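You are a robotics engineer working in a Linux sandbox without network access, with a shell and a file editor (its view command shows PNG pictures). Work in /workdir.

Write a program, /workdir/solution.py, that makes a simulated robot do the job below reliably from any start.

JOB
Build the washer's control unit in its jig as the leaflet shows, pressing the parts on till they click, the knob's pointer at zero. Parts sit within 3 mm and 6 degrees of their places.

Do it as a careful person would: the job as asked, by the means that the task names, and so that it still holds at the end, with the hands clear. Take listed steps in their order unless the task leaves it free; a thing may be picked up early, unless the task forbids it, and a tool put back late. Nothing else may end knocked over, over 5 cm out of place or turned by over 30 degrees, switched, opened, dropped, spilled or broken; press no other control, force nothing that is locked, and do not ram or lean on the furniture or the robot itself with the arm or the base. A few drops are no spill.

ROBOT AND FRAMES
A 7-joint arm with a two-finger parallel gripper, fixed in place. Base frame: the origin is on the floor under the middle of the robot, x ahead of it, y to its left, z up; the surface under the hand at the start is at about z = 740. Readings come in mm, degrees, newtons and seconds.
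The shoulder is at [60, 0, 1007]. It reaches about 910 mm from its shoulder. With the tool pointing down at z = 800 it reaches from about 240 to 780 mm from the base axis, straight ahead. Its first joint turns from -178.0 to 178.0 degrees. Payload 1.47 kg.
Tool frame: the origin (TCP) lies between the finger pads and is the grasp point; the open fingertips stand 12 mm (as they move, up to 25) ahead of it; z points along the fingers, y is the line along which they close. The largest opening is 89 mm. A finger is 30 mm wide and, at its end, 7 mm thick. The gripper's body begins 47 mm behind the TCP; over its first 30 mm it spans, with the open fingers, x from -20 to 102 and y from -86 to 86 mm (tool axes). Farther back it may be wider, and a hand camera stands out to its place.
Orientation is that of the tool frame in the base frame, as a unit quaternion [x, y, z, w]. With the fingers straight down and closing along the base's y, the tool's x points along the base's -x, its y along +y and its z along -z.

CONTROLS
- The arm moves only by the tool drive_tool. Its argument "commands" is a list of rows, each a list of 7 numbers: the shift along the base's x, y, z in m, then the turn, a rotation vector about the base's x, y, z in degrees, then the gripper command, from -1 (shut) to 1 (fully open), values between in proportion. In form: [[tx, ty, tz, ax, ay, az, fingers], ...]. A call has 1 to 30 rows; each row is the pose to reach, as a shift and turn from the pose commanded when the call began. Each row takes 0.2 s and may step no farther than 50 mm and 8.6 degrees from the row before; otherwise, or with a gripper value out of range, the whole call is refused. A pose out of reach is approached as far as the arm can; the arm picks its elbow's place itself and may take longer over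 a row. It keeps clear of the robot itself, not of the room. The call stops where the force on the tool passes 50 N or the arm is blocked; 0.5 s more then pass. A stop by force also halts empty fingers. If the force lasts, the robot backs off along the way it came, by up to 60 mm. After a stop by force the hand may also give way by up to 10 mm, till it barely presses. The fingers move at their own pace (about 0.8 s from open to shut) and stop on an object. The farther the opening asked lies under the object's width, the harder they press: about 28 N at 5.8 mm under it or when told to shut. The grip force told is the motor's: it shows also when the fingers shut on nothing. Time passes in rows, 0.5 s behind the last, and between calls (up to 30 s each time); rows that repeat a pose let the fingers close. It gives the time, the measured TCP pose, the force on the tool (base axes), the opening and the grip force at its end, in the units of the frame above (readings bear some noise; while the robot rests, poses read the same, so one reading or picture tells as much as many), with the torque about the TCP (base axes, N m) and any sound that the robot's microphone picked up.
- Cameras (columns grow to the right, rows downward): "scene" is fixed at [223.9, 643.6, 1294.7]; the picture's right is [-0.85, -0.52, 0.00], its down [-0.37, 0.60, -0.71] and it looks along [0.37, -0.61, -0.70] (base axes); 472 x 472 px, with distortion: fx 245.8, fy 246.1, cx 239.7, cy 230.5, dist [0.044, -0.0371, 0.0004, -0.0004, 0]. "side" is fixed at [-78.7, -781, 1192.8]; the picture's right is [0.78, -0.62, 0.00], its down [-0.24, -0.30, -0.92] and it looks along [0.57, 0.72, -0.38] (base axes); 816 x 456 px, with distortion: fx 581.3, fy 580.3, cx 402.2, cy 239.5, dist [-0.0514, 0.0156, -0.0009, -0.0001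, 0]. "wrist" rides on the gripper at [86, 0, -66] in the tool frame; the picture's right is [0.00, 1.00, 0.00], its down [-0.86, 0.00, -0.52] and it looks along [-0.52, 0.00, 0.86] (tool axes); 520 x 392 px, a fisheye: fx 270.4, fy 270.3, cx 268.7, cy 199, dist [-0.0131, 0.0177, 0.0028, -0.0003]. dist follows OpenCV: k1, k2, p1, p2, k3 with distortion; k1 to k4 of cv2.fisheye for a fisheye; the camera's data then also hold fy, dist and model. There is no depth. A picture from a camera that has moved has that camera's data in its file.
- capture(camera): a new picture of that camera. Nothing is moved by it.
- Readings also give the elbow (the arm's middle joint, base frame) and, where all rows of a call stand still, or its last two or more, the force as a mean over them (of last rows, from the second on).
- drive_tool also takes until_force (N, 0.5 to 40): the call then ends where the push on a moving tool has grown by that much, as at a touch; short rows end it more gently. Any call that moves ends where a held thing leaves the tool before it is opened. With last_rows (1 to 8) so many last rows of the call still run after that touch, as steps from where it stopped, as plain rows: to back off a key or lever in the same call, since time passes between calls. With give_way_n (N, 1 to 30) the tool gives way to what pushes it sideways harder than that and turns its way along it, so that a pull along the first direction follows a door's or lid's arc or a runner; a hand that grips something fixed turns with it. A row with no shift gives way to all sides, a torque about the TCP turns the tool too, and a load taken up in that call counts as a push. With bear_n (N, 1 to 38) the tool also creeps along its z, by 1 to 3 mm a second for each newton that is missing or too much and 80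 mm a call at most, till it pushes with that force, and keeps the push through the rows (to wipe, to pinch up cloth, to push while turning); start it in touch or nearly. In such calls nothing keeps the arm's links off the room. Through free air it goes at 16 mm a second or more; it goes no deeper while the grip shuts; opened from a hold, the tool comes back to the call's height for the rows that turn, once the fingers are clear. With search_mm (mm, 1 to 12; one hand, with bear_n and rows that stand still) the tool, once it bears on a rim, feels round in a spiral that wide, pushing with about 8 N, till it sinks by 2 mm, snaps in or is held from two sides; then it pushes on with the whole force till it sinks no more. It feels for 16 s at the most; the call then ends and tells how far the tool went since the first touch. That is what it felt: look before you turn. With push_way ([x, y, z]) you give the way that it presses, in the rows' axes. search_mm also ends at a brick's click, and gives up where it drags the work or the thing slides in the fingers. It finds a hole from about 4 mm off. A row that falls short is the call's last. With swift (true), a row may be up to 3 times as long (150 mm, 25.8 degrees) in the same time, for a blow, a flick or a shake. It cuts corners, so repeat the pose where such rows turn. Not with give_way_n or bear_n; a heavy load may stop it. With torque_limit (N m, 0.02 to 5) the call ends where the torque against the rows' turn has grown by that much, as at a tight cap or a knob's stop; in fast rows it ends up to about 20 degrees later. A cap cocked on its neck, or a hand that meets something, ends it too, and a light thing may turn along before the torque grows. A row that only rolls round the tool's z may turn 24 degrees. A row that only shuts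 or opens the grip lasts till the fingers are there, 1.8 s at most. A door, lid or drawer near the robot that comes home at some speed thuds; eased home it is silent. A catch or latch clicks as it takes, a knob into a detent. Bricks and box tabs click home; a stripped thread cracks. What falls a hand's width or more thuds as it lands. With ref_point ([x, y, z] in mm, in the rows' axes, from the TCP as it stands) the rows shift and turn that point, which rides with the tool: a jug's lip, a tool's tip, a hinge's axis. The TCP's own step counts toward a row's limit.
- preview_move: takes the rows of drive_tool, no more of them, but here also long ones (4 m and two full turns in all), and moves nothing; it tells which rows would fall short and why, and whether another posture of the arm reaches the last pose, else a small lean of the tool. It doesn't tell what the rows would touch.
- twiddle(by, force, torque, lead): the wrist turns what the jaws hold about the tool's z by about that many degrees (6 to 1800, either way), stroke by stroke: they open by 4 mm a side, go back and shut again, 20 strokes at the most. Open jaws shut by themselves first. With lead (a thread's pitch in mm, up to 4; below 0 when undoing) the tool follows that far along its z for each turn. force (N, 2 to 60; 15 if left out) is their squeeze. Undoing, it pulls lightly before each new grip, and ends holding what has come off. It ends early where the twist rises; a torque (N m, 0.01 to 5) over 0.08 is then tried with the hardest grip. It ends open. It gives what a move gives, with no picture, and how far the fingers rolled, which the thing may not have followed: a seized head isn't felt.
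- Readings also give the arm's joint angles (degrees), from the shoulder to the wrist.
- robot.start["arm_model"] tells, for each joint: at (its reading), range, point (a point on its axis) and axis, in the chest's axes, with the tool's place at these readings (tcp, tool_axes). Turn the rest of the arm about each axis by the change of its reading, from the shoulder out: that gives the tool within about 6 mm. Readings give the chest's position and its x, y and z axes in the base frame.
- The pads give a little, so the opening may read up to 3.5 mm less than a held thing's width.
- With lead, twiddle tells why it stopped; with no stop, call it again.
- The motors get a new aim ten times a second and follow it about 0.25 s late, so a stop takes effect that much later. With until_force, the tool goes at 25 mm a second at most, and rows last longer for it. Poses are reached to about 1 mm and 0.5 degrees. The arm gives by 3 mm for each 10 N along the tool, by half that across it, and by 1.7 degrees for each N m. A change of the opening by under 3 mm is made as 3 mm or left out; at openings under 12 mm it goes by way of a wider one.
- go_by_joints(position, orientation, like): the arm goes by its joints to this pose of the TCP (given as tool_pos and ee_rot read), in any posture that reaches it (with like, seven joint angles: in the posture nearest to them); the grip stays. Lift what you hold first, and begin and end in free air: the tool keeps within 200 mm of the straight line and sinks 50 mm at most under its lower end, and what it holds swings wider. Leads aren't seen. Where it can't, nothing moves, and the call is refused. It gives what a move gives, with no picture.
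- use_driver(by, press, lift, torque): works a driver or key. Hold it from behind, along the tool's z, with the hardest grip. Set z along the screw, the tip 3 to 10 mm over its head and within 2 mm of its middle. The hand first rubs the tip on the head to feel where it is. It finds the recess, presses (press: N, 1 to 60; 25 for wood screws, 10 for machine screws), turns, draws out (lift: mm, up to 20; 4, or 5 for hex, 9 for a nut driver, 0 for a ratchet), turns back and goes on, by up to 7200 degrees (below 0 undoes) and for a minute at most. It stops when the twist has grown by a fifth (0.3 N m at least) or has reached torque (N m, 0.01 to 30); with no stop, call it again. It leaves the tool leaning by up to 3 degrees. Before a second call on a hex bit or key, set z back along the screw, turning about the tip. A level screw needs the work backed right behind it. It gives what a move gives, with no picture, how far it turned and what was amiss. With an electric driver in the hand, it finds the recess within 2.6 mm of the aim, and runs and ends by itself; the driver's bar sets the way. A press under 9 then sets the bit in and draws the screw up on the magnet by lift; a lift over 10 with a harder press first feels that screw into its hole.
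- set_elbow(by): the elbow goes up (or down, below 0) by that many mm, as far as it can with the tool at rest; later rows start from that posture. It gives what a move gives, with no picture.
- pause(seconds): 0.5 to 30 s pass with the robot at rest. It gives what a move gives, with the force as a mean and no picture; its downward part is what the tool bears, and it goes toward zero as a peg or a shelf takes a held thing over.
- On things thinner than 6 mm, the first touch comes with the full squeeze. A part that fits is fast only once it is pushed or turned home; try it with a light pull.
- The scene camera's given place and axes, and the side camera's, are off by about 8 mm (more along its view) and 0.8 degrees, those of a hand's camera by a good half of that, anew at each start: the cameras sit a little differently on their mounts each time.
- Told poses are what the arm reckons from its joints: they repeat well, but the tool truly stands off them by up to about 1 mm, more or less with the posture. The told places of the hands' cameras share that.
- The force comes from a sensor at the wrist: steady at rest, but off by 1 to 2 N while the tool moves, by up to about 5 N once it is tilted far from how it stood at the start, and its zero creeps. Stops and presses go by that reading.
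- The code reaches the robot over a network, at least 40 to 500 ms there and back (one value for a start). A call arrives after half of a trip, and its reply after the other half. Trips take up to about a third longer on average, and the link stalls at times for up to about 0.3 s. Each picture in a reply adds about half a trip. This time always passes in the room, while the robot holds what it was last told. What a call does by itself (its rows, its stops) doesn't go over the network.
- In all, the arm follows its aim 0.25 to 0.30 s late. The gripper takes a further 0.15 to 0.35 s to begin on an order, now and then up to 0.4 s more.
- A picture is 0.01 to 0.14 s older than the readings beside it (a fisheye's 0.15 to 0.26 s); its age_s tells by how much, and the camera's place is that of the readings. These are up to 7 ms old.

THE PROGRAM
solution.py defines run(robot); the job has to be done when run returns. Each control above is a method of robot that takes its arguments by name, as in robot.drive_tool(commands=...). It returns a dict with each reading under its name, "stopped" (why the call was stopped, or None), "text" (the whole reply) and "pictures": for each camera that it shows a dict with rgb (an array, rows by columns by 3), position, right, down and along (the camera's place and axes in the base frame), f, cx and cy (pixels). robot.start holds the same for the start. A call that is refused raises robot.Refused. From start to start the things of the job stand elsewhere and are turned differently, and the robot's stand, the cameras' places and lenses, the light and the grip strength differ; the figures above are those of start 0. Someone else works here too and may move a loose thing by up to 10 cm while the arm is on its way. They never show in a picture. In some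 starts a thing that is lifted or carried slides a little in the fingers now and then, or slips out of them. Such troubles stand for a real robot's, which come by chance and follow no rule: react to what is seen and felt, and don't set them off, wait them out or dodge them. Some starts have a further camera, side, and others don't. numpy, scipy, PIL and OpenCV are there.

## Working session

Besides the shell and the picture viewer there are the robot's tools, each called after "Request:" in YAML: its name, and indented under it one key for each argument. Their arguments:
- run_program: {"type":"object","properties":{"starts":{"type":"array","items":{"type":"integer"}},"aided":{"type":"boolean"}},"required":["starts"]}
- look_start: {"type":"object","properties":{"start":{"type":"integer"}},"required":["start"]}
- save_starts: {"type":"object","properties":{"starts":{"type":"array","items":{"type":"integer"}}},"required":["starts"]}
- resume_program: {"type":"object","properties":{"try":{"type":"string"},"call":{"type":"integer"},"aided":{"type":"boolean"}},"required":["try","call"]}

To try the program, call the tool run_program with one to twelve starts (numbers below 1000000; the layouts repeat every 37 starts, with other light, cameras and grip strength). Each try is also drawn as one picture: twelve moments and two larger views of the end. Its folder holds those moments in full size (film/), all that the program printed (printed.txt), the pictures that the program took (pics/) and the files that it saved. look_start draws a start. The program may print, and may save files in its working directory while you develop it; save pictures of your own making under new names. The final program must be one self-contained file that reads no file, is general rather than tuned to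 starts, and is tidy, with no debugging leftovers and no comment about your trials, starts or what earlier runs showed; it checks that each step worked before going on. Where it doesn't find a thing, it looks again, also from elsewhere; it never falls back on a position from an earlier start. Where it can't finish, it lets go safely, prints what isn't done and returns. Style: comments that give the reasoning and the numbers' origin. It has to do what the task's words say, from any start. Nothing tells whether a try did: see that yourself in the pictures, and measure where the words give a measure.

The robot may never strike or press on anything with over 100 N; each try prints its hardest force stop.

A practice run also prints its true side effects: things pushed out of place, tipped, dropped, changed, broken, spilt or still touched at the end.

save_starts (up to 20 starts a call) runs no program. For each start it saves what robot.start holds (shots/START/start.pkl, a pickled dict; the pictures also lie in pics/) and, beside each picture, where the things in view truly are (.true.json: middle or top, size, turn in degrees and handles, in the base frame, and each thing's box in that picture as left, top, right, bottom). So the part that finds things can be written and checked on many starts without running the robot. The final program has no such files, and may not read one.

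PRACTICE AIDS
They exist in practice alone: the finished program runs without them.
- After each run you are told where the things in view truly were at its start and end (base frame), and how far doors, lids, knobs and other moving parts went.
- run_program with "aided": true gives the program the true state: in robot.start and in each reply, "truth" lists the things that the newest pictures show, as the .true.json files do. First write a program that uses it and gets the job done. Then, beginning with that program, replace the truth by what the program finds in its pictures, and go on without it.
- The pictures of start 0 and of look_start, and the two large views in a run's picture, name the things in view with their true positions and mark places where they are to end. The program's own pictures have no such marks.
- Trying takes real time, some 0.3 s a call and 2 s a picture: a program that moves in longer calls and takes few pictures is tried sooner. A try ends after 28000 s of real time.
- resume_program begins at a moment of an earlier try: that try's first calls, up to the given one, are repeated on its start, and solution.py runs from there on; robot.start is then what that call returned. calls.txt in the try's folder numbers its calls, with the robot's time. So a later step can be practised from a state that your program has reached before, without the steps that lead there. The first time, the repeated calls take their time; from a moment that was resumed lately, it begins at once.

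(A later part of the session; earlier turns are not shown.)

```bash
cd /workdir && cat src/g_bench.py
```

```text
# ---------------------------------------------------------------- what lies on the bench

def chroma(tints):
    return np.hypot(tints[..., 0], 1.5 * tints[..., 1])


def foreign(tints):
    """Which tints, taken against the mat, are not the mat's.

    Grey differs from the blue by 0.37; shadows darken the mat by up to 0.5.
    """
    return (chroma(tints) > 0.17) | (np.abs(tints[..., 2]) > 0.6)


def misfit(tints, tint):
    """How unlike a tint others are; about 1 for the same paint. Strong colours vary more."""
    spread = 0.07 + 0.2 * np.abs(np.hypot(tint[0] + 0.4, tint[1]))
    return np.linalg.norm((tints - tint) / (spread, spread, 0.3), axis=-1)


@dataclass(eq=False)
class Thing:
    kind: Kind
    frame: np.ndarray
    belief: float = 1.0         # 0: something is there, but a close look did not bear out what
    distance: float = 0.0       # from the camera, when it was fitted
    shape: Shape = None         # its own, with all that has been fitted onto it

    def __post_init__(self):
        self.shape = self.shape or self.kind.shape

    @property
    def middle(self):
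        return apply(self.frame, (0, 0, self.kind.body[3] / 2))

    @property
    def points(self):
        return apply(self.frame, self.kind.points)

    @property
    def upright(self):
        return self.frame[2, 2] > 0.9

    @property
    def bulk(self):
        length, width, height = self.kind.size
        tab = 19 if self.kind is HOUSING else 0
        return Bulk(self.frame @ shift(-tab / 2, 0, height / 2), np.array([length + tab, width, height]) / 2,
                    self.kind.round)

    @property
    def solids(self):
        """Its bulk in detail."""
        boxes = [Bulk(self.frame @ pose(np.mean(box, 0)), np.ptp(box, axis=0) / 2) for box in self.shape.boxes]
        return boxes + [Bulk(self.frame @ shift(x, y, (low + high) / 2), np.array([radius, radius, (high - low) / 2]), True)
                        for x, y, radius, low, high in self.shape.drums]

    def grounded(self):
        """Its frame, turned as it is, with its middle over the origin and its lowest point at height zero."""
        return shift(*-self.middle[:2], -self.points[:, 2].min()) @ self.frame


def rests(kind):
    """The ways in which a small part can lie: its frame, the period of its yaw, and how likely that is."""
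    ways = [(np.eye(4), kind.period, 1.0)]
    if kind.socket:     # the selector can't stand on its shaft, and the ring is the same either way up
        ways.append((spin(x=180), 0 if kind.round else 180, 0.75))
    if kind.round or kind.size[0] < 40:     # display and bezel are too slim to stay on end
        ways.append((spin(y=90), 360, 1.0 if kind is SELECTOR else 0.75))
    if kind.size[0] != kind.size[1]:
        ways.append((spin(y=90) @ spin(z=90), 360, 0.75))
    return [(Thing(kind, turned).grounded(), period, chance) for turned, period, chance in ways]


class Plan:
    """The bench from above, pieced together from the nearest picture of each cell. Known bulks are left blank."""

    CELL = 4.0

    def __init__(self, views, middle, half, z, known=()):
        steps = np.arange(-half, half, self.CELL)
        self.cells = np.stack(np.broadcast_arrays(middle[0] + steps, middle[1] + steps[:, None], z), -1)
        self.tints = np.zeros(self.cells.shape, np.float32)
        nearest = np.full(self.cells.shape[:2], 700.0)
        for view in views:
            distance = np.linalg.norm(self.cells - view.eye, axis=-1)
            better = distance < nearest
            better[better] = view.shows(self.cells[better], 4)
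            self.tints[better] = view.sample(view.project(self.cells), view.tints)[better]
            nearest[better] = distance[better]
        for bulk in known:
            nearest[bulk.distances(self.cells) < 6] = 700
        self.mat = np.float32((nearest < 700) * np.where(foreign(self.tints), -1, 1))

    def alike(self, tint):
        """1 for cells of this tint, 0.3 for other things, -1 for the mat and 0 where nothing was seen."""
        likeness = np.maximum(np.exp(-0.25 * misfit(self.tints, tint) ** 2), 0.3)
        return np.float32(likeness * (self.mat < 0) - (self.mat > 0))

    def match(self, patches, period):
        """The flat frame at which the patches (map, x, y, length, width) have the best mean, and that mean."""
        steps = np.arange(-72, 73) * self.CELL
        offsets = np.stack(np.meshgrid(steps, steps), -1)
        best = (-2.0, None)
        for yaw in range(0, period, 3):
            local = offsets @ turn((0, 0, yaw))[:2, :2]
            kernels = {}
            for values, x, y, length, width in patches:
                inside = np.all(np.abs(local - (x, y)) <= (length / 2, width / 2), axis=-1)
                kernels.setdefault(id(values), [values, 0])[1] += inside / inside.sum() / len(patches)
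            score = sum(cv2.filter2D(values, -1, kernel, borderType=cv2.BORDER_CONSTANT)
                        for values, kernel in kernels.values())
            if score.max() > best[0]:
                best = (float(score.max()), flat(*self.cells.reshape(-1, 3)[score.argmax()], yaw))
        return best[1], best[0]

    def strip(self, kind):
        """The best match for a long thing: its paint, with mat all round."""
        length, width, _ = kind.size
        patches = [(self.alike(kind.tint), 0, 0, length - 8, width - 8)] * 4
        for side in (-1, 1):
            patches += [(self.mat, 0, side * (width / 2 + 14), length, 12),
                        (self.mat, side * (length / 2 + 20), 0, 24, width)]
        return self.match(patches, 180)

    def outline(self):
        """The mat's outline: the hull of its largest piece."""
        _, labels, stats, _ = cv2.connectedComponentsWithStats(
            cv2.erode(np.uint8(self.mat > 0), np.ones((3, 3))))
        return ConvexHull(self.cells[labels == 1 + stats[1:, 4].argmax()][:, :2]).equations


class Bench:
    """What is known of the bench: its height, the jig, the leaflet and the loose parts."""

    # Height, roll and pitch of a long part that lies on something 10 to 45 mm high.
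    PROPS = ((11, 0, 0), (22, 0, 0), (40, 0, 0), (12, 0, 5), (12, 0, -5), (30, 0, 8), (30, 0, -8), (15, 15, 0), (15, -15, 0))

    def __init__(self, level):
        self.level = level
        self.mat = self.edge = self.jig = self.leaflet = None
        self.things = []

    def furniture(self, jig=True):
        fixed = []
        if self.leaflet is not None:
            fixed.append(Bulk(self.leaflet @ LEAFLET_LEAN @ shift(0, 90, 155), np.array([218, 96, 168])))
        if jig and self.jig is not None:
            # The jig's plate, its blocks, and the room for the unit.
            fixed += [Bulk(self.jig @ shift(z=half[2]), np.array(half))
                      for half in ((149.7, 57, 4.5), (142.2, 42.1, 10), (130, 30, 34))]
        return fixed

    def large(self):
        return self.furniture() + [thing.bulk for thing in self.things if thing.kind.long]

    def on_mat(self, points, margin=0.0):
        return (points[..., :2] @ self.edge[:, :2].T + self.edge[:, 2]).max(-1) <= -margin

    def learn_mat(self, views):
        """The mat is the bluest large area; green and purple things are left out first."""
        tints = np.vstack([view.tints[:240:4, ::4].reshape(-1, 3) for view in views])
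        tints = tints[np.abs(tints[:, 1]) < 0.1]
        self.mat = np.median(tints[tints[:, 0] > np.percentile(tints[:, 0], 80)], 0)
        for _ in range(3):
            self.mat = np.median(tints[np.linalg.norm((tints - self.mat)[:, :2], axis=1) < 0.12], 0)

    def balance(self, view):
        """Takes a picture's tints against the mat in it: the exposure changes from one to the next."""
        same = np.linalg.norm((view.tints - self.mat)[..., :2], axis=-1) < 0.12
        view.tints = view.tints - np.float32(np.median(view.tints[same], 0) if same.sum() > 2000 else self.mat)
        return view

    # ------------------------------------------------------------ the large things

    def find_long(self, kind, plan, views):
        """A long thing: a strip of its paint, borne out by its edges."""
        frame, score = plan.strip(kind)
        frame[2, 3] = self.level
        ends = [Thing(kind, *self.refit(kind.shape, frame @ spin(z=turned), views, (14, 10, 0, 0, 0, 4)))
                for turned in (0, 180)]
        thing = max(ends, key=lambda end: end.belief * self.marked(end, views, 6))
        return thing if score > 0.6 and thing.belief > 0.2 or score > 0.35 and thing.belief > 0.4 else None

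    def find_leaflet(self, plan, views):
        """The leaflet's foot: 420 mm of paper with mat in front of it and at both ends."""
        paper = -plan.mat
        frame, score = plan.match([(paper, -105, 16, 210, 24), (paper, 105, 16, 210, 24), (plan.mat, 0, -16, 420, 24),
                                   (plan.mat, -238, 6, 32, 24), (plan.mat, 238, 6, 32, 24)], 360)
        frame[2, 3] = self.level
        return self.refit(LEAFLET, frame, views, (16, 10, 0, 0, 0, 4))[0] if score > 0.7 else None

    @staticmethod
    def refit(shape, frame, views, play):
        """Fits a shape in the picture that shows the most of it, from nearest."""
        points = apply(frame, np.vstack(shape.points)[::9])
        view = max(views, key=lambda view: view.shows(points).mean() - np.linalg.norm(view.eye - frame[:3, 3]) / 1000)
        return fit(view, shape, frame, play, frame[:3, :3])

    @staticmethod
    def marked(thing, views, play):
        """From 1 if the nearest picture shows a thing's mark within the play of its place, down to 0.4 if not."""
        point, tint = thing.kind.mark
        around = apply(thing.frame, point + lattice(*[np.linspace(-play, play, 9)] * 2, (0,)))
        views = [view for view in views if view.shows(around).all()]
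        if not views:
            return 0.7
        view = min(views, key=lambda view: np.linalg.norm(view.eye - around[0]))
        unlike = np.percentile(misfit(view.sample(view.project(around)[None], view.tints)[0], tint), 5)
        return 0.4 + 0.6 * np.exp(-0.1 * unlike ** 2)

    # ------------------------------------------------------------ the small parts

    def blind(self, view, bulks):
        """The mask of where a picture can't show the mat: beyond its edge, and behind the fingers and the bulks."""
        rows, columns = view.rgb.shape[:2]
        points = view.on_level(lattice(range(0, rows, 2), range(0, columns, 2), (0,))[:, 1::-1], self.level)
        clear = self.on_mat(points)
        clear[clear] = view.shows(points[clear], 2.5)
        for bulk in bulks:
            clear[clear] = ~bulk.hides(view.eye, points[clear], 3)
        return ~clear.reshape(-1, len(range(0, columns, 2))).repeat(2, 0).repeat(2, 1)[:rows, :columns]

    def update(self, view, others=()):
        """Brings the loose parts up to date with a picture. Others, from other sides, help to tell top from foot."""
        stuff = foreign(view.tints)
        not_mat = np.float32(grown(stuff | self.blind(view, self.furniture()), 2))
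        self.things = [thing for thing in self.things
                       if view.sample(view.project(thing.points)[None], not_mat).mean() > 0.5]
        blind = self.blind(view, self.large())
        for spot, distance in self.spots(view, stuff & ~blind, blind):
            shadows = {thing: view.silhouette(thing.points) for thing in self.things if not thing.kind.long}
            known = [thing for thing, mask in shadows.items() if (mask & spot).sum() > 0.1 * mask.sum()]
            explained = grown(sum((shadows[thing] for thing in known), 0 * spot), 3)
            stray = (spot & ~explained).sum() > max(25, 0.15 * spot.sum())
            # A part is fitted anew only if it has moved or is now seen from much nearer.
            thing = None
            if len(known) < 2 and (stray or any(other.distance > 1.2 * distance for other in known)):
                thing = self.recognise(view, spot, blind, others)
            if thing and (stray or thing.belief > 0.6 * min(known[0].belief, 0.6)):
                self.things = [other for other in self.things if other not in known]
            else:
                thing = known and stray and self.recognise(view, spot & ~explained, blind | explained, others)
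            if thing:
                thing.distance = distance
                self.things.append(thing)

    def spots(self, view, stuff, blind):
        """The patches that are the size of a small part or two and lie mostly in open mat, with their distances."""
        _, labels, stats, _ = cv2.connectedComponentsWithStats(np.uint8(stuff))
        for label in np.flatnonzero((stats[:, 4] > 25) & (stats[:, 4] < 20000)):
            spot = labels == label
            points = view.on_level(pixels_of(spot), self.level + 8)
            distance = np.linalg.norm(points.mean(0) - view.eye)
            if (5 < np.linalg.norm(points - points.mean(0), axis=1).max() < 65 and distance < 520
                    and blind[grown(spot, 1) & ~spot].mean() < 0.35):
                yield spot, distance

    def recognise(self, view, spot, blind, others=()):
        """The kind and pose that explain a spot best, by its paint, its outline and its edges; or None."""
        depth = cv2.distanceTransform(np.uint8(spot), cv2.DIST_L2, 3)
        tint = view.tints[depth >= min(2.5, 0.6 * depth.max())].mean(0)
        if chroma(tint) > 0.5:
            # The blur spreads a strong colour; the true outline is where it has faded to less than half.
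            spot = spot & (chroma(view.tints) > 0.45 * chroma(tint))
        filled = view.silhouette(view.on_level(pixels_of(spot), self.level)) & ~blind
        centre = centre_of(filled)

        def centre_on_spot(thing):
            height = thing.middle[2]
            thing.frame[:3, 3] += view.on_level(centre, height) - thing.middle
            for _ in range(2):
                own = centre_of(view.silhouette(thing.points[::2]) & ~blind, centre)
                thing.frame[:3, 3] += view.on_level(centre, height) - view.on_level(own, height)
            return thing

        def likeness(thing, play):
            own = view.silhouette(thing.points[::2]) & ~blind
            mark = self.marked(thing, [view], play) if thing.kind.mark and thing.upright else 1
            return np.count_nonzero(own & filled) / np.count_nonzero(own | filled) * mark * thing.belief

        guesses = []
        for kind in SMALL_KINDS:
            paint = np.exp(-0.04 * misfit(tint, kind.tint) ** 2)
            for rest, period, chance in rests(kind) if paint > 0.6 else ():
                turned = [centre_on_spot(Thing(kind, flat(0, 0, self.level, yaw) @ rest, paint * chance))
                          for yaw in range(0, period or 1, 30)]
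                guesses += sorted(((likeness(guess, 2), guess, period) for guess in turned), key=itemgetter(0))[-4:]
        # Fitting takes time, so it is done only for the guesses that cover the spot about as well as the best.
        least = max([0.2] + [0.5 * score for score, _, _ in guesses])
        found = []
        for score, guess, period in guesses:
            if score > least:
                guess.frame, support = fit(view, guess.kind.shape, guess.frame, (3, 3, 0, 0, 0, 16 if period else 0))
                also = [other for other in others if other.shows(guess.points[::5]).all()]
                supports = [support] + [fit(other, guess.kind.shape, guess.frame, (1.5, 1.5, 0, 0, 0, 0))[1] for other in also]
                ends = [self.right_end(guess, each) for each in (view, *also)]
                guess.belief = np.mean(supports) * likeness(guess, 1) * np.prod(ends)
                found.append(guess)
        return max((guess for guess in found if guess.belief > 0.25), key=lambda guess: guess.belief, default=None)

    @staticmethod
    def right_end(thing, view):
        """How much likelier a pose gets by whether the end that faces the camera shows a socket.

        A socket is darker than its rim by 0.4 to 2 in brightness, the middle of a top by 0.2 at most.
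        """
        kind, eye = thing.kind, apply(inverse(thing.frame), view.eye)
        foot = eye[2] < 0
        if not kind.socket or not view.shows(thing.points[::5]).all():
            return 1.0

        def brightness(size):
            points = apply(thing.frame, kind.loop(*size, 0 if foot else kind.size[2]))
            return view.sample(view.project(points)[None], view.tints)[0, :, 2]

        socket = np.array(kind.socket)
        inside = np.r_[brightness(0.3 * socket), brightness(socket - 2)]
        darker = np.median(brightness((socket + kind.size[:2]) / 2)) - np.percentile(inside, 20)
        facing = np.interp(abs(eye[2]) / np.linalg.norm(eye), (0.15, 0.35), (0, 1))
        return np.interp(darker, (0.2, 0.45), (0.4, 1.5) if foot else (1, 0.4)) ** facing

    # ------------------------------------------------------------ a part that has fallen onto something

    def changes(self, view, before):
        """The mask of what a picture shows on and by the jig that an earlier one from the same pose did not."""
        rows, columns = view.rgb.shape[:2]
        points = view.on_level(np.dstack(np.meshgrid(range(columns), range(rows))), self.level + 20)
        then = before.sample(before.project(points), before.tints)
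        # The unit's play and the arm's friction shift things by up to 2 pixels.
        around = np.ones((5, 5))
        beyond = np.maximum(view.tints - cv2.dilate(then, around), cv2.erode(then, around) - view.tints)
        mask = (beyond > (0.08, 0.06, 0.12)).any(-1) & foreign(view.tints)
        mask &= (np.abs(apply(inverse(self.jig), points)[..., :2]) < (290, 190)).all(-1)
        for thing in self.things:
            mask &= ~grown(view.silhouette(thing.points), 4)
        return mask

    def footprint(self, kind, views, befores):
        """Where two pictures of the jig agree that something has come to lie: points at its mid-height, or None."""
        masks = []
        for view, before in zip(views, befores):
            mask = self.changes(view, before)
            _, labels, stats, _ = cv2.connectedComponentsWithStats(np.uint8(grown(mask, 2)))
            sizes = np.bincount(labels[mask], minlength=2)
            if sizes.max() < 25:
                return None
            # Grey on grey shows in patches only: of a long part all are taken, of a small one the largest.
            mask &= sizes[labels] >= (25 if kind.long else sizes.max())
            masks.append(np.float32(view.silhouette(view.on_level(pixels_of(mask), self.level))))
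        slices = []
        for z in range(6, 70, 2):
            cells = apply(self.jig, lattice(range(-290, 291, 2), range(-190, 191, 2), (z,)))
            for view, mask in zip(views, masks):
                pixels = view.project(cells)
                cells = cells[view.inside(pixels, 0)]
                pixels = np.int32(pixels[view.inside(pixels, 0)] + 0.5)
                cells = cells[mask[pixels[:, 1], pixels[:, 0]] > 0]
            slices.append(cells)
        cells = max(slices, key=len)
        return cells if len(cells) > 8 else None

    def find_askew(self, kind, frame, views):
        """A long part that lies roughly at a frame, perhaps with one end or side propped up; or None."""
        found = []
        for turned, (z, roll, pitch) in product((0, 180), self.PROPS):
            start = pose((*frame[:2, 3], self.level + z), frame[:3, :3]) @ spin(z=turned) @ spin(roll, pitch)
            thing = Thing(kind, *fit_askew(views, kind.shape, start))
            found.append((thing.belief * self.marked(thing, views, 3), thing))
        thing = max(found, key=itemgetter(0))[1]
        return thing if thing.belief > 0.3 and thing.upright else None
```

```bash
cd /workdir && cat src/h_kin.py src/i_plan.py
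```

```text
# ---------------------------------------------------------------- the arm

class Kinematics:
    """The arm's joints, from the model in robot.start."""

    # With the elbow bent less than 42 degrees the arm is within 10 mm of full
    # stretch and no longer follows a straight line well.
    LEAST_BEND = 42.0

    def __init__(self, start):
        model, chest = start['arm_model'], np.array(start['chest position'])
        self.at = np.array(model['at'])
        self.low, self.high = np.array(model['range']).T + [[3], [-3]]
        self.low[3] = self.LEAST_BEND
        self.points = np.array(model['point']) + chest
        self.axes = np.array(model['axis']) / np.linalg.norm(model['axis'], axis=1, keepdims=True)
        self.tool = pose(np.array(model['tcp']) + chest, np.array(model['tool_axes']).T)
        self.shoulder = self.points[0]

    def forward(self, joints):
        """The tool's pose, and each joint's place and axis."""
        rotation, offset, points, axes = np.eye(3), np.zeros(3), [], []
        for point, axis, angle in zip(self.points, self.axes, joints - self.at):
            points.append(rotation @ point + offset)
            axes.append(rotation @ axis)
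            own = turn(axis * angle)
            offset = offset + rotation @ (point - own @ point)
            rotation = rotation @ own
        return pose(offset, rotation) @ self.tool, np.array(points), np.array(axes)

    def bearing(self, point):
        return heading(point - self.shoulder)

    def radius(self, point):
        return float(np.linalg.norm((point - self.shoulder)[:2]))

    def at_polar(self, radius, bearing, z):
        return np.array([*(self.shoulder + radius * direction(bearing))[:2], z])

    def solve(self, tool):
        """The elbow-up posture that reaches a pose, or None. The third joint stays at zero."""
        bearing = self.bearing(tool[:3, 3])
        roll = wrap(bearing - heading(tool[:3, 1]) - 90)
        joints, moving = np.array([bearing, 25, 0, 110, 0, 45, roll], float), [0, 1, 3, 4, 5, 6]
        for _ in range(25):
            reached, points, axes = self.forward(joints)
            # 200 mm of lever put turns and shifts on one scale.
            error = np.r_[tool[:3, 3] - reached[:3, 3], 200 * np.radians(turn_of(tool[:3, :3] @ reached[:3, :3].T))]
            if np.linalg.norm(error) < 0.3:
                joints[[0, 4, 6]] = wrap(joints[[0, 4, 6]])
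                return joints if np.all((joints >= self.low) & (joints <= self.high)) else None
            slopes = np.vstack([np.cross(axes, reached[:3, 3] - points).T, 200 * axes.T])[:, moving]
            step = np.degrees(np.linalg.solve(slopes.T @ slopes + 30 * np.eye(6), slopes.T @ error))
            joints[moving] += step * min(1, 30 / np.abs(step).max())
        return None


def hand(position, yaw, lean=0.0):
    """A tool pose, fingers down, with the camera on the side that yaw names.

    A lean above zero swings the fingertips toward that side and raises the camera.
    """
    return flat(*position, yaw) @ spin(y=-lean) @ spin(x=180)


class Dropped(Exception):
    """The part has left the fingers."""


class Arm:
    """The robot's controls in terms of poses."""

    def __init__(self, robot):
        self.robot, self.reply = robot, robot.start
        self.kinematics = Kinematics(robot.start)
        self.aim = self.tool
        self.fingers = 1.0
        self.mount = np.eye(4)
        self.snapped = False    # whether the last catch that was heard snapped in, rather than popped out
        self.load = None        # the opening at which a part is held

    @property
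    def tool(self):
        return pose(self.reply['tool_pos'], Rotation.from_quat(self.reply['ee_rot']).as_matrix())

    @property
    def opening(self):
        return self.reply['grip_width']

    @property
    def joints(self):
        return np.array(self.reply['joint angles'])

    def note(self, reply):
        self.reply = reply
        for sound in re.findall('snap|pop', ' '.join(re.findall('^heard.*', reply['text'], re.MULTILINE))):
            self.snapped = sound == 'snap'
        if reply['stopped']:
            self.aim = self.tool
        if self.load and self.opening < self.load - 4:
            self.load = None
            raise Dropped
        return not reply['stopped']

    def drive(self, poses, **options):
        """One row for each pose. Tells whether the call ran to its end."""
        rows = [[*((p - self.aim)[:3, 3] / 1000), *turn_of(p[:3, :3] @ self.aim[:3, :3].T), self.fingers]
                for p in poses]
        reply = self.robot.drive_tool(commands=[[float(x) for x in row] for row in rows], **options)
        self.aim = poses[-1]
        return self.note(reply)

    def follow(self, poses, **options):
        return all(self.drive(poses[k:k + 30], **options) for k in range(0, len(poses), 30))

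    def line(self, target, step=25.0, **options):
        """A straight move. The last row is repeated, so that the arm is at rest for a picture."""
        start = self.aim
        offset, swing = (target - start)[:3, 3], turn_of(target[:3, :3] @ start[:3, :3].T)
        count = int(max(np.linalg.norm(offset) / step, np.linalg.norm(swing) / 7)) + 1
        poses = [pose(start[:3, 3] + offset * k / count, turn(swing * k / count) @ start[:3, :3])
                 for k in range(1, count + 1)] + [target]
        return self.follow(poses, **options)

    def stay(self, rows, **options):
        return self.drive([self.aim] * rows, **options)

    def open_to(self, opening):
        """Sets the opening that the following rows ask for; the command is linear in it."""
        self.fingers = float(np.clip(opening / 44.4 - 1, -1, 1))

    def sink(self, target, start, force):
        """Down onto a pose from start mm over it, till a touch. Tells whether there was one.

        Friction leaves the joints up to 1 mm short, alike for all of a move in one
        direction. So the miss is read on the way down and taken off the aim.
        """
        above = shift(z=start) @ target
        self.line(above, 5)
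        offset, swing = (above - self.tool)[:3, 3] * (1, 1, 0), above[:3, :3] @ self.tool[:3, :3].T
        aim = pose(target[:3, 3] + offset, swing @ target[:3, :3])
        return not self.drive([shift(z=z) @ aim for z in np.arange(start - 3, -5, -3)], until_force=force)

    def relax(self):
        """Takes the load off without a pull or a shove: after a stop, the arm aims at where it truly is."""
        self.drive([self.aim @ shift(z=z) for z in range(1, 9)], until_force=1.5)

    def by_joints(self, joints):
        target = self.kinematics.forward(joints)[0]
        try:
            reply = self.robot.go_by_joints(
                position=target[:3, 3].tolist(), like=joints.tolist(),
                orientation=Rotation.from_matrix(target[:3, :3]).as_quat().tolist())
        except self.robot.Refused:
            # The same way in rows; 3 degrees of all joints together stay under a row's 50 mm.
            postures = np.linspace(self.joints, joints, int(np.abs(joints - self.joints).sum() / 3) + 2)
            return self.follow([self.kinematics.forward(posture)[0] for posture in postures])
        self.aim = target
        return self.note(reply)

    def look(self):
        reply = self.robot.capture(camera='wrist')
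        return View(reply['pictures']['wrist'], self.tool, self.opening, self.mount)



# ---------------------------------------------------------------- planning

def hand_points(opening):
    """Points on the outside of the fingers, the body and the camera, in the tool frame."""
    tip, inner = tip_depth(opening), opening / 2
    half = np.vstack([
        lattice(np.linspace(-15, 15, 5), (inner, inner + 7.5), tip - np.array([0, 8, 16, 28])),
        lattice((-19, 0, 19), (inner + 20, inner + 36), (tip - 42,)),
        lattice((-20, 10, 40, 70, 102), (0, 43, 86), (-47, -77)),
        lattice((-40, 35, 110), (0, 43, 86), (-85, -120)),
        lattice((-45, 45), (0, 55), (-170,))])
    return np.vstack([half, half * (1, -1, 1)])


def fingertips(width):
    """The corners of the fingers' ends as they hold a part, in the tool frame."""
    return lattice((-15, 15), (-width / 2 - 4, width / 2 + 4), (tip_depth(width),))


def swung(thing, tool, swing):
    """A thing as it is after the hand that holds it has leant on by the swing."""
    return Thing(thing.kind, tool @ spin(y=swing) @ inverse(tool) @ thing.frame)


@dataclass
class Grasp:
    tool: np.ndarray
    width: float
    use: str                # 'seat': straight to its seat; 'flip': to turn it up; 'shift': to lay it elsewhere; 'fish'
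    cost: float = 0.0
    slack: float = 12.0     # how much wider than the part the fingers come
    swing: float = 0.0      # how far the hand leans on before it sets a flipped part down

    @property
    def opening(self):
        return self.width + self.slack


class Planner:
    """Chooses grasps, resting places and routes that the arm reaches and that touch nothing."""

    TRAVEL = 150.0      # the TCP's height in transit: the fingertips pass 58 mm over the finished unit
    APPROACH = 32.0     # the last stretch to a part goes along the fingers
    # The lean at the grasp and the swing of a flip. The hand's body keeps 20 mm off the bench
    # between leans of -28 and 62 degrees, which makes just a quarter turn.
    FLIPS = ((-28, 90), (62, -90), (-28, 65), (62, -65), (50, -65))

    def __init__(self, kinematics, bench):
        self.kinematics, self.bench = kinematics, bench
        self.foot = Bulk(pose(kinematics.shoulder - 150 * UP), np.array([100, 100, 260]), True)    # the arm's own

    def raised(self, tool):
        return shift(z=max(0.0, self.bench.level + self.TRAVEL - tool[2, 3])) @ tool

    def obstacles(self, but=None):
        return self.bench.furniture() + [thing.bulk for thing in self.bench.things if thing is not but]

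    def arm_clearance(self, joints, obstacles):
        """How far the forearm and wrist, taken as 55 mm thick all round, are from the bench and obstacles."""
        _, points, _ = self.kinematics.forward(joints)
        points = np.vstack([np.linspace(points[3], points[5], 7), np.linspace(points[5], points[6], 3)])
        return min(clearance(points, obstacles), points[:, 2].min() - self.bench.level) - 55

    def room(self, tool, opening, obstacles):
        """The hand's clearance on its way in to a pose; zero if the arm can't work there."""
        own = hand_points(opening)
        points = apply(tool, np.vstack([own - (0, 0, back) for back in (0, 16, self.APPROACH)]))
        room = clearance(points, obstacles + [self.foot])
        if room < 0.5 or apply(tool, own[own[:, 2] < -30])[:, 2].min() < self.bench.level + 8:
            return 0.0
        joints = self.kinematics.solve(tool)
        if joints is None or self.arm_clearance(joints, obstacles) < 10 or self.kinematics.solve(self.hover(tool)) is None:
            return 0.0
        return room

    def hover(self, tool, long=False):
        """Where the last look at a part is taken. The camera stands back, if it can, to see a long one's near end."""
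        back = self.raised(tool @ shift(35, 0, -110))
        if long and tool[2, 2] < -0.99 and self.kinematics.solve(back) is not None:
            return back
        return self.raised(tool @ shift(z=-110))

    def set_down(self, tool, width, height):
        """The tool moved up or down till the lowest corner of the fingers is so high over the bench."""
        return shift(z=self.bench.level + height - apply(tool, fingertips(width))[:, 2].min()) @ tool

    def holds(self, thing):
        """Where the fingers can close on a thing: point, yaw, width, slack, and whether that suits its seat."""
        kind, frame = thing.kind, thing.frame
        x, length, width, height = kind.body
        middle, across = apply(frame, (x, 0, height / 2)), heading(frame[:3, 1]) - 90
        if kind.round and abs(frame[2, 2]) > 0.9:
            # The knob's pointer is measured best when it points at the camera.
            return [(middle, across + turned, width, 12, kind is not KNOB or turned == 90) for turned in range(0, 360, 15)]
        # A long part can't be taken by its ends, nor the selector by foot and shaft.
        spans = {1: width} if kind.long else {1: width, 0: length} if kind is SELECTOR else {1: width, 0: length, 2: height}
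        holds = [(middle, heading(frame[:3, axis]) + turned, span, 12, axis == 1 or kind.period == 90)
                 for axis, span in spans.items() for turned in (-90, 90) if abs(frame[2, axis]) < 0.5]
        if kind is FASCIA:
            # Side-on at the end of the reach, the hand leans too far for the whole width:
            # one finger then goes into the window, and the 21 mm of rail are pinched.
            holds += [(apply(frame, (0, 19 * side, 0)), across + turned, 21, 7, False)
                      for side in (-1, 1) for turned in (0, 180)]
        return holds

    def grasps(self, thing):
        """The ways of taking a thing that bring it on: to its seat, or nearer to upright."""
        for point, yaw, span, slack, suits_seat in self.holds(thing):
            if not thing.upright:
                yield from self.flips(thing, yaw, span)
            elif suits_seat:
                yield Grasp(self.set_down(hand(point, yaw), span, thing.kind.tips), span, 'seat')

    def shifts(self, thing):
        """The ways of taking a thing only to lay it elsewhere: leaning to reach it, or off-centre to clear a neighbour."""
        kind = thing.kind
        top = 2 * (thing.middle[2] - self.bench.level)
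        stances = list(product((-20, -10, 0, 10, 20, 28, 36, 44, 52), (0, -8, 8, -16, 16, -24, 24), (0,)))
        stances += product((0, 10), (0,), (-10, 10))
        for (point, yaw, span, slack, _), (lean, side, aside) in product(self.holds(thing), stances):
            low = 2 if not kind.long else kind.tips if slack == 12 else 8
            # A sideways lean lifts one fingertip; it still has to reach 6 mm down the part.
            if side and (kind.round or low + (span + 4) * np.sin(np.radians(abs(side))) > top - (6 if slack == 12 else 0)):
                continue
            tool = hand(point, yaw, lean) @ spin(x=side)
            # Leaning, the pad's lower corner is brought to the part, rather than its middle.
            touch = apply(tool, (aside or np.clip(-lean / 2, -10, 10), 0, tip_depth(span) - 4))
            tool = self.set_down(shift(*(point - touch)[:2]) @ tool, span, low)
            cost = 200 + abs(lean) + 2 * abs(side) + 2 * abs(aside) + 40 * (slack < 12)
            yield Grasp(tool, span, 'shift', cost, min(slack, 8) if aside else slack)

    def flips(self, thing, yaw, span):
        """Grasps from which a swing about the line of the fingers turns a part's top upward by one face.

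        The fingers have to clear the bench both before and after, so their end cuts across the
        part's corner. That leaves too little of the smallest parts: these are swung by 65 degrees
        only, and tip onto the new face when they are let go.
        """
        _, length, width, height = thing.kind.body
        if thing.kind.round:
            length = width = 0      # the pads touch it along a line
        skin = apply(thing.frame, lattice(*(np.linspace(-0.4, 0.4, 5) * size for size in (length, width)),
                                          np.linspace(0.1, 0.9, 5) * height))
        body = thing.points[thing.kind.points[:, 2] < height + 1]
        new_base, new_height = np.ptp(body[:, 2]), np.ptp(body @ direction(yaw))
        tipping = np.degrees(np.arctan2(new_base, new_height))
        if new_height > 40 and not thing.kind.round:
            return
        moves = lattice(np.arange(-20, 21), (0,), np.arange(-32, 8))
        for lean, swing in self.FLIPS:
            tool = hand(thing.middle, yaw, lean)
            after = swung(thing, tool, swing)
            if after.frame[2, 2] < thing.frame[2, 2] + 0.5 or 90 - abs(swing) > 0.65 * tipping:
                continue
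            corners = fingertips(span) + moves[:, None]
            clear = ((apply(tool, corners)[..., 2].min(1) > self.bench.level + 2)
                     & (apply(tool @ spin(y=swing), corners)[..., 2].min(1) > after.points[:, 2].min() + 2))
            on_pad = apply(inverse(tool), skin) - moves[:, None]
            covered = ((np.abs(on_pad[..., 0]) < 14.5) & (on_pad[..., 2] < tip_depth(span) - 0.5)).mean(1) * clear
            best = (covered - 0.002 * np.linalg.norm(moves - (0, 0, 7), axis=1)).argmax()
            if covered[best] > 0.1:
                cost = 100 + 60 * max(0.0, 0.6 - covered[best]) + 25 * (abs(swing) < 90)
                yield Grasp(tool @ pose(moves[best]), span, 'flip', cost, swing=swing)

    def fishing(self, footprint, yaws, lowest, solids):
        """Grasps of something that lies on the solids and is known by its footprint: the narrow and deep ones first."""
        middle, grasps = footprint.mean(0), []
        for yaw, aside in product(yaws, (0, -8, 8)):
            across = (footprint - middle) @ direction(yaw + 90)
            span = np.ptp(across)
            place = flat(*middle, yaw) @ shift(aside, across.min() + span / 2)
            swept = apply(place, lattice(range(-16, 17, 2), np.arange(-span / 2 - 13, span / 2 + 14, 2), (0,)))
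            tips = max([lowest] + [solid.top_over(swept) + 1.5 for solid in solids]) - self.bench.level
            tool = self.set_down(hand(place[:3, 3], yaw), span, tips)
            if span < 75 and self.room(tool, span + 10, self.bench.furniture(jig=False)):
                grasps.append(Grasp(tool, span, 'fish', tips + 0.3 * span + 0.2 * abs(aside), 10))
        return sorted(grasps, key=lambda grasp: grasp.cost)

    def plan(self, thing, joints):
        """The best grasp and, unless it serves for the seat, where to set the thing down. None if there is none."""
        obstacles = self.obstacles(but=thing)
        for grasps in (self.grasps, self.shifts):
            rated = []
            for grasp in sorted(grasps(thing), key=lambda grasp: grasp.cost):
                if len(rated) > 3 and grasp.cost >= min(cost for cost, _ in rated):
                    break
                room = self.room(grasp.tool, grasp.opening, obstacles)
                if room:
                    roll = self.kinematics.solve(grasp.tool)[6]
                    rated.append((grasp.cost + 6 * max(0.0, 8 - room) + (abs(roll) + abs(roll - joints[6])) / 30, grasp))
            # The search for a place takes seconds where there is none, so few grasps get one.
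            for _, grasp in sorted(rated, key=itemgetter(0))[:4]:
                place = None if grasp.use == 'seat' else self.resting_place(thing, grasp)
                if grasp.use == 'seat' or place is not None:
                    return grasp, place
        return None

    def resting_place(self, thing, grasp):
        """A free spot within easy reach where the grasp can leave the thing and the next can take it.

        Returns the thing's frame as it is let go and as it then lies, or None.
        """
        kinematics, bench = self.kinematics, self.bench
        held, obstacles = inverse(grasp.tool) @ thing.frame, self.obstacles(but=thing)
        released, settled = (swung(thing, grasp.tool, swing).grounded() for swing in (grasp.swing, 90 * np.sign(grasp.swing)))
        spots = [kinematics.at_polar(radius, bearing, bench.level)
                 for radius in range(360, 661, 30) for bearing in range(-90, 121, 4)]
        spots.sort(key=lambda spot: np.linalg.norm(spot - thing.middle) + abs(kinematics.radius(spot) - 520))
        facing, own = heading((released @ inverse(held))[:3, 1]) - 90, Thing(thing.kind, settled).bulk.points()
        places = (flat(*spot, kinematics.bearing(spot) - facing + turned)
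                  for spot in spots if bench.on_mat(spot, 60) and clearance(spot[None] + 8 * UP, obstacles) > 40
                  for turned in (0, 30, -30, 60, -60, 90, -90, 180))
        free = (place for place in places
                if bench.on_mat(apply(place, own), 30).all() and clearance(apply(place, own), obstacles) > 28)
        for place in islice(free, 400):
            later = self.grasps(Thing(thing.kind, place @ settled))
            if (self.room(place @ released @ inverse(held), grasp.opening, obstacles) > 8
                    and any(self.room(then.tool, then.opening, obstacles) > 3 for then in later)):
                return place @ released, place @ settled
        return None

    def route(self, start, end, points):
        """Postures from one to the other, such that the points (tool frame) clear the furniture.

        The arm may go directly, draw in before or after it swings round, or both.
        """
        furniture, level = self.bench.furniture() + [self.foot], self.bench.level
        tucked = self.kinematics.solve(hand(self.kinematics.at_polar(430, 0, level + self.TRAVEL + 30), 0))

        def facing(posture, other):
            return np.r_[other[0], posture[1:6], other[6]]

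        routes = []
        for stops in ([], [facing(end, start)], [facing(start, end)], [facing(tucked, start), facing(tucked, end)]):
            stops = [start, *stops, end]
            postures = np.vstack([np.linspace(a, b, int(np.abs(b - a).max() / 6) + 2) for a, b in zip(stops, stops[1:])])
            swept = np.vstack([apply(self.kinematics.forward(posture)[0], points) for posture in postures])
            routes.append((min(clearance(swept, furniture), swept[:, 2].min() - level - 30), stops))
            if routes[-1][0] > 25:
                break
        stops = max(routes, key=lambda route: route[0])[1]
        # go_by_joints keeps within 200 mm of the straight line, which holds for swings of up to 70 degrees.
        return [posture for a, b in zip(stops, stops[1:])
                for posture in np.linspace(a, b, int(abs(b[0] - a[0]) / 70) + 2)[1:]]
```

```bash
cd /workdir && sed -n 1,260p src/j_build.py
```

```text
# ---------------------------------------------------------------- the job

class Stuck(Exception):
    """The job can't go on."""


class Builder:
    CAMERA = np.array([86, 0, -66])     # in the tool frame, from the task
    SURE = 0.38     # a right fit has a support of 0.5 or more, a misplaced one of under 0.3

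    def __init__(self, robot):
        self.arm = Arm(robot)
        self.kinematics = self.arm.kinematics
        self.bench = Bench(level=740.0)     # the task's rough figure, till the fingers have felt it
        self.planner = Planner(self.kinematics, self.bench)
        self.unit = {}      # the jig and the long parts in it, by kind
        self.held = None    # the part in the fingers, with its frame in the tool's
        self.grasp = None
        self.origin = None  # where that part was picked up
        self.last_views = []    # of the unit, after the last step
        self.tumbled = set()    # the kinds of which a part may have fallen over

    def say(self, *words):
        pass

    # ------------------------------------------------------------ moving and looking

    def rise(self):
        above = self.planner.raised(self.arm.aim)
        if above[2, 3] > self.arm.aim[2, 3] + 1:
            self.arm.line(above, 40)

    def travel(self, target):
        """Straight up, by the joints to over the target, and straight down. Tells whether it got there."""
        arm, planner = self.arm, self.planner
        self.rise()
        points = hand_points(arm.opening)[::3]
        if self.held:
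            points = np.vstack([points, self.held.bulk.points()[::5]])
        posture = self.kinematics.solve(planner.raised(target))
        if posture is None:
            return False
        return all(arm.by_joints(stop) for stop in planner.route(arm.joints, posture, points)) and arm.line(target, 40)

    def look(self):
        return self.bench.balance(self.arm.look())

    def overlook(self, radius, bearing, lean):
        """A picture from 330 mm over the bench, as a list of one; empty if the arm can't get there."""
        eye = self.kinematics.at_polar(radius, bearing, self.bench.level + 330)
        self.arm.open_to(89)
        return [self.arm.look()] if self.travel(hand(eye, bearing, lean) @ shift(*-self.CAMERA)) else []

    def sweep(self, offset):
        """Pictures of all that the arm reaches, in a near and a far ring."""
        return [view for radius, lean, bearings in ((400, 14, range(-50, 91, 35)), (530, 43, range(95, -56, -30)))
                for bearing in bearings for view in self.overlook(radius, bearing + offset, lean)]

    def view_along(self, frame):
        """Pictures from over both ends of something as long as the jig, or those that the arm can take."""
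        arm, views = self.arm, {}
        arm.open_to(89)
        for yaw in sorted((yaw_of(frame), yaw_of(frame) + 180), key=lambda yaw: -direction(yaw) @ arm.aim[:3, 0]):
            if self.travel(hand((*frame[:2, 3], self.bench.level + 165), yaw) @ shift(35)):
                views[yaw] = self.look()
        return [views[yaw] for yaw in sorted(views)]

    def take_stock(self, views):
        """Finds the loose parts anew in a sweep's pictures."""
        bench = self.bench
        plan = Plan(views, self.kinematics.shoulder, 960, bench.level + 8)
        wanted = [kind for kind in (HOUSING, BOARD, FASCIA) if kind not in self.unit]
        bench.things = [thing for thing in (bench.find_long(kind, plan, views) for kind in wanted) if thing]
        for view in views:
            bench.update(view)
        self.say('stock', len(bench.things), bench.things)

    def survey(self):
        bench, shoulder = self.bench, self.kinematics.shoulder
        for offset in (0, 17, -17):
            views = self.sweep(offset)
            bench.learn_mat(views)
            views = [bench.balance(view) for view in views]
            plan = Plan(views, shoulder, 960, bench.level + 8)
            jig, bench.leaflet = bench.find_long(JIG, plan, views), bench.find_leaflet(plan, views)
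            if jig and self.calibrate(jig.frame):
                break
        else:
            raise Stuck('the jig was not found')
        for view in views:
            view.remount(self.arm.mount)
        plan = Plan(views, shoulder, 960, bench.level)
        bench.edge, bench.leaflet = plan.outline(), bench.find_leaflet(plan, views)
        self.take_stock(views)
        self.last_views = self.view_along(bench.jig)

    def calibrate(self, jig):
        """Feels the jig's height, and finds how the camera sits from pictures of the jig."""
        arm, bench = self.arm, self.bench
        yaw, views = yaw_of(jig), []
        for x, height, turned, lean in ((-30, 150, 0, 0), (-90, 70, 0, 0), (0, 150, 90, 25), (90, 70, 180, 0), (30, 150, 180, 0)):
            if self.travel(hand(apply(jig, (x, 0, 8)), yaw + turned, lean) @ shift(z=-height)):
                views.append(arm.look())
        arm.open_to(18)
        plate = hand(apply(jig, (0, 0, 8 + tip_depth(18))), yaw + 180)
        arm.line(shift(z=15) @ plate, 40)
        touched = not arm.line(shift(z=-15) @ plate, 3, until_force=3)
        level = arm.tool[2, 3] - tip_depth(arm.opening) - 8
        arm.line(shift(z=30) @ plate)
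        if not touched:
            return False
        bench.level = jig[2, 3] = level
        mount, frame, support = fit_mount(views, JIG.shape, jig)
        self.say('calibrated', level, mount[:3, 3], turn_of(mount), frame[:2, 3], yaw_of(frame), support)
        if support > 0.5:
            arm.mount, bench.jig = mount, frame
            self.unit = {JIG: Thing(JIG, frame)}
        return support > 0.5

    # ------------------------------------------------------------ picking up

    def known(self, kind):
        return [thing for thing in self.bench.things if thing.kind is kind and thing.belief]

    def find(self, kind):
        """A loose part of this kind that can be taken, the surest and nearest; if none is known, it is searched for."""
        for offset in (17, -17, 0):
            if not self.known(kind):
                self.take_stock([self.bench.balance(view) for view in self.sweep(offset)])
        if not self.known(kind):
            raise Stuck(f'no {kind.name} was found')
        things = sorted(self.known(kind), key=lambda thing: gap(thing.frame, self.bench.jig) - 600 * thing.belief)
        return next((thing for thing in things if self.planner.plan(thing, self.arm.joints)), things[0])

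    def view_round(self, point):
        """Two pictures of the surroundings of a place, a near and a far one."""
        views = []
        for beyond in (-70, 70):
            radius = self.kinematics.radius(point) + beyond
            eye = np.clip(radius - 60, 400, 530)
            # The fingers take up the lower part of the picture, so the place is put 14 degrees
            # above the camera's axis, which itself lies 31 degrees under the fingers' line.
            lean = np.clip(np.degrees(np.arctan2(radius - eye, 330)) + 17, 10, 55)
            views += [self.bench.balance(view) for view in self.overlook(eye, self.kinematics.bearing(point), lean)]
        return views

    def look_round(self, kind, point):
        """Looks for a part round the place where it was lost from sight."""
        bench, views = self.bench, self.view_round(point)
        if views and kind.long:
            thing = bench.find_long(kind, Plan(views, point, 320, bench.level + 8, bench.large()), views)
            bench.things += [thing] if thing else []
        for view in views:
            bench.update(view)
        self.say('looked round', self.known(kind))

    def look_again(self, thing, others):
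        """The part as a new picture shows it, or None if it is not there."""
        bench, kind, view = self.bench, thing.kind, self.look()
        thing.distance = np.inf
        bench.update(view, others)
        if thing in bench.things:
            # It makes no spot of its own if it is long, or joins a neighbour in the picture.
            turning = 2.5 if kind.long else 12 if kind.period or not thing.upright else 0
            thing.frame, support = fit(view, kind.shape, thing.frame, (6, 6, 0, 0, 0, turning),
                                       thing.frame[:3, :3] if kind.long else np.eye(3))
            if kind.long:
                support *= bench.marked(thing, [view], 2) ** 0.5
            thing.belief, thing.distance = support * (support > self.SURE), np.linalg.norm(thing.middle - view.eye)
            self.say('refitted', thing, support)
            if kind.long and not thing.belief:
                bench.things.remove(thing)
        seen = min(self.known(kind), key=lambda other: gap(other.frame, thing.frame), default=None)
        if seen and gap(seen.frame, thing.frame) < 130 and seen.distance < 350:
            return seen
        self.look_round(kind, thing.middle)
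        return None

    def examine(self, thing):
        """Pictures of a part from three sides; from one alone, a part that has fallen over may seem upright."""
        self.arm.open_to(89)
        bearing = self.kinematics.bearing(thing.middle)
        # 80 mm aside, the camera looks down at about 50 degrees and sees top and side alike.
        return [self.look() for turned in (-120, 0, 120)
                if self.travel(self.planner.raised(hand(thing.middle, bearing + turned) @ shift(80)))]

    def fetch(self, kind):
        """Takes a part as its seat needs it, first standing it up or bringing it nearer if need be."""
        arm, planner, thing, others = self.arm, self.planner, None, []
        for _ in range(20):
            if thing is None:
                thing, others = self.find(kind), []
            if not thing.upright and kind is not SELECTOR:      # which is delivered lying
                self.tumbled.add(kind)
            if kind in self.tumbled and not kind.long and not others:
                others = self.examine(thing)
                thing = self.look_again(thing, others[:-1]) if others else thing
                self.say('examined', len(others), thing)
                if thing is None:
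                    continue
            plan = planner.plan(thing, arm.joints)
            if plan is None:
                self.say('NOTE no plan', thing)
                self.bench.things.remove(thing)
                self.look_round(kind, thing.middle)
                thing = None
                continue
            arm.open_to(plan[0].opening)
            hover = planner.hover(plan[0].tool, kind.long)
            thing = self.look_again(thing, others) if self.travel(hover) else None
            plan = thing and planner.plan(thing, arm.joints)
            self.say('seen', kind.name, thing, plan)
            if not plan:
                continue
            grasp, place = plan
            # The picture must be fresh when the fingers go down; after a long way, another is taken.
            step = inverse(hover) @ planner.hover(grasp.tool, kind.long)
            if np.linalg.norm(step[:3, 3]) > 45 or np.linalg.norm(turn_of(step)) > 35:
                continue
            others = []
            if not self.grip(thing, grasp):
                continue
            if place is None:
                return
            thing = self.lay_down(*place)
        raise Stuck(f'the {kind.name} could not be picked up')

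    def grip(self, thing, grasp):
        """Goes down to a part and shuts on it. Tells whether it holds the part as planned."""
        arm, fishing = self.arm, grasp.use == 'fish'
        arm.open_to(grasp.opening)
        before = grasp.tool @ shift(z=-self.planner.APPROACH)
        arm.line(before, 35)
        if not arm.line(grasp.tool, 5, until_force=5):
            # A stop near the end is the fingertips on what the part lies on; an earlier one, on a part.
            if np.linalg.norm((grasp.tool - arm.tool)[:3, 3]) > (6 if fishing else 2.5):
                self.say('descent stopped', (grasp.tool - arm.tool)[:3, 3])
                arm.line(before)
                return False
            arm.line(shift(z=1) @ arm.tool)
        arm.open_to(0)
        arm.stay(1)
        self.say('gripped', arm.opening, grasp.width, arm.reply['grasp_force'], (inverse(grasp.tool) @ arm.tool)[:3, 3])
        # The pads centre and square the part; along them, it stays where it was.
        along = (inverse(arm.tool) @ grasp.tool)[:3, 3] * (1, 0, 1)
        self.held, self.grasp = Thing(thing.kind, shift(*along) @ inverse(grasp.tool) @ thing.frame), grasp
        if fishing:
            good = arm.opening > 5
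        else:
            # The pads give by up to 3.5 mm. They would also shut on a long part that has been moved along itself.
            good = abs(arm.opening - grasp.width) < (3.5 if grasp.use == 'seat' else 4.5) and (
                not thing.kind.long or self.fit_held(self.look(), (4, 0, 3, 0, 2, 0))[1] > 0.3)
        if not good:
            self.say('NOTE bad grip')
            self.let_go(max(arm.opening + 6, grasp.opening))
            return False
        arm.load = arm.opening
        self.bench.things = [other for other in self.bench.things if other is not thing]
```

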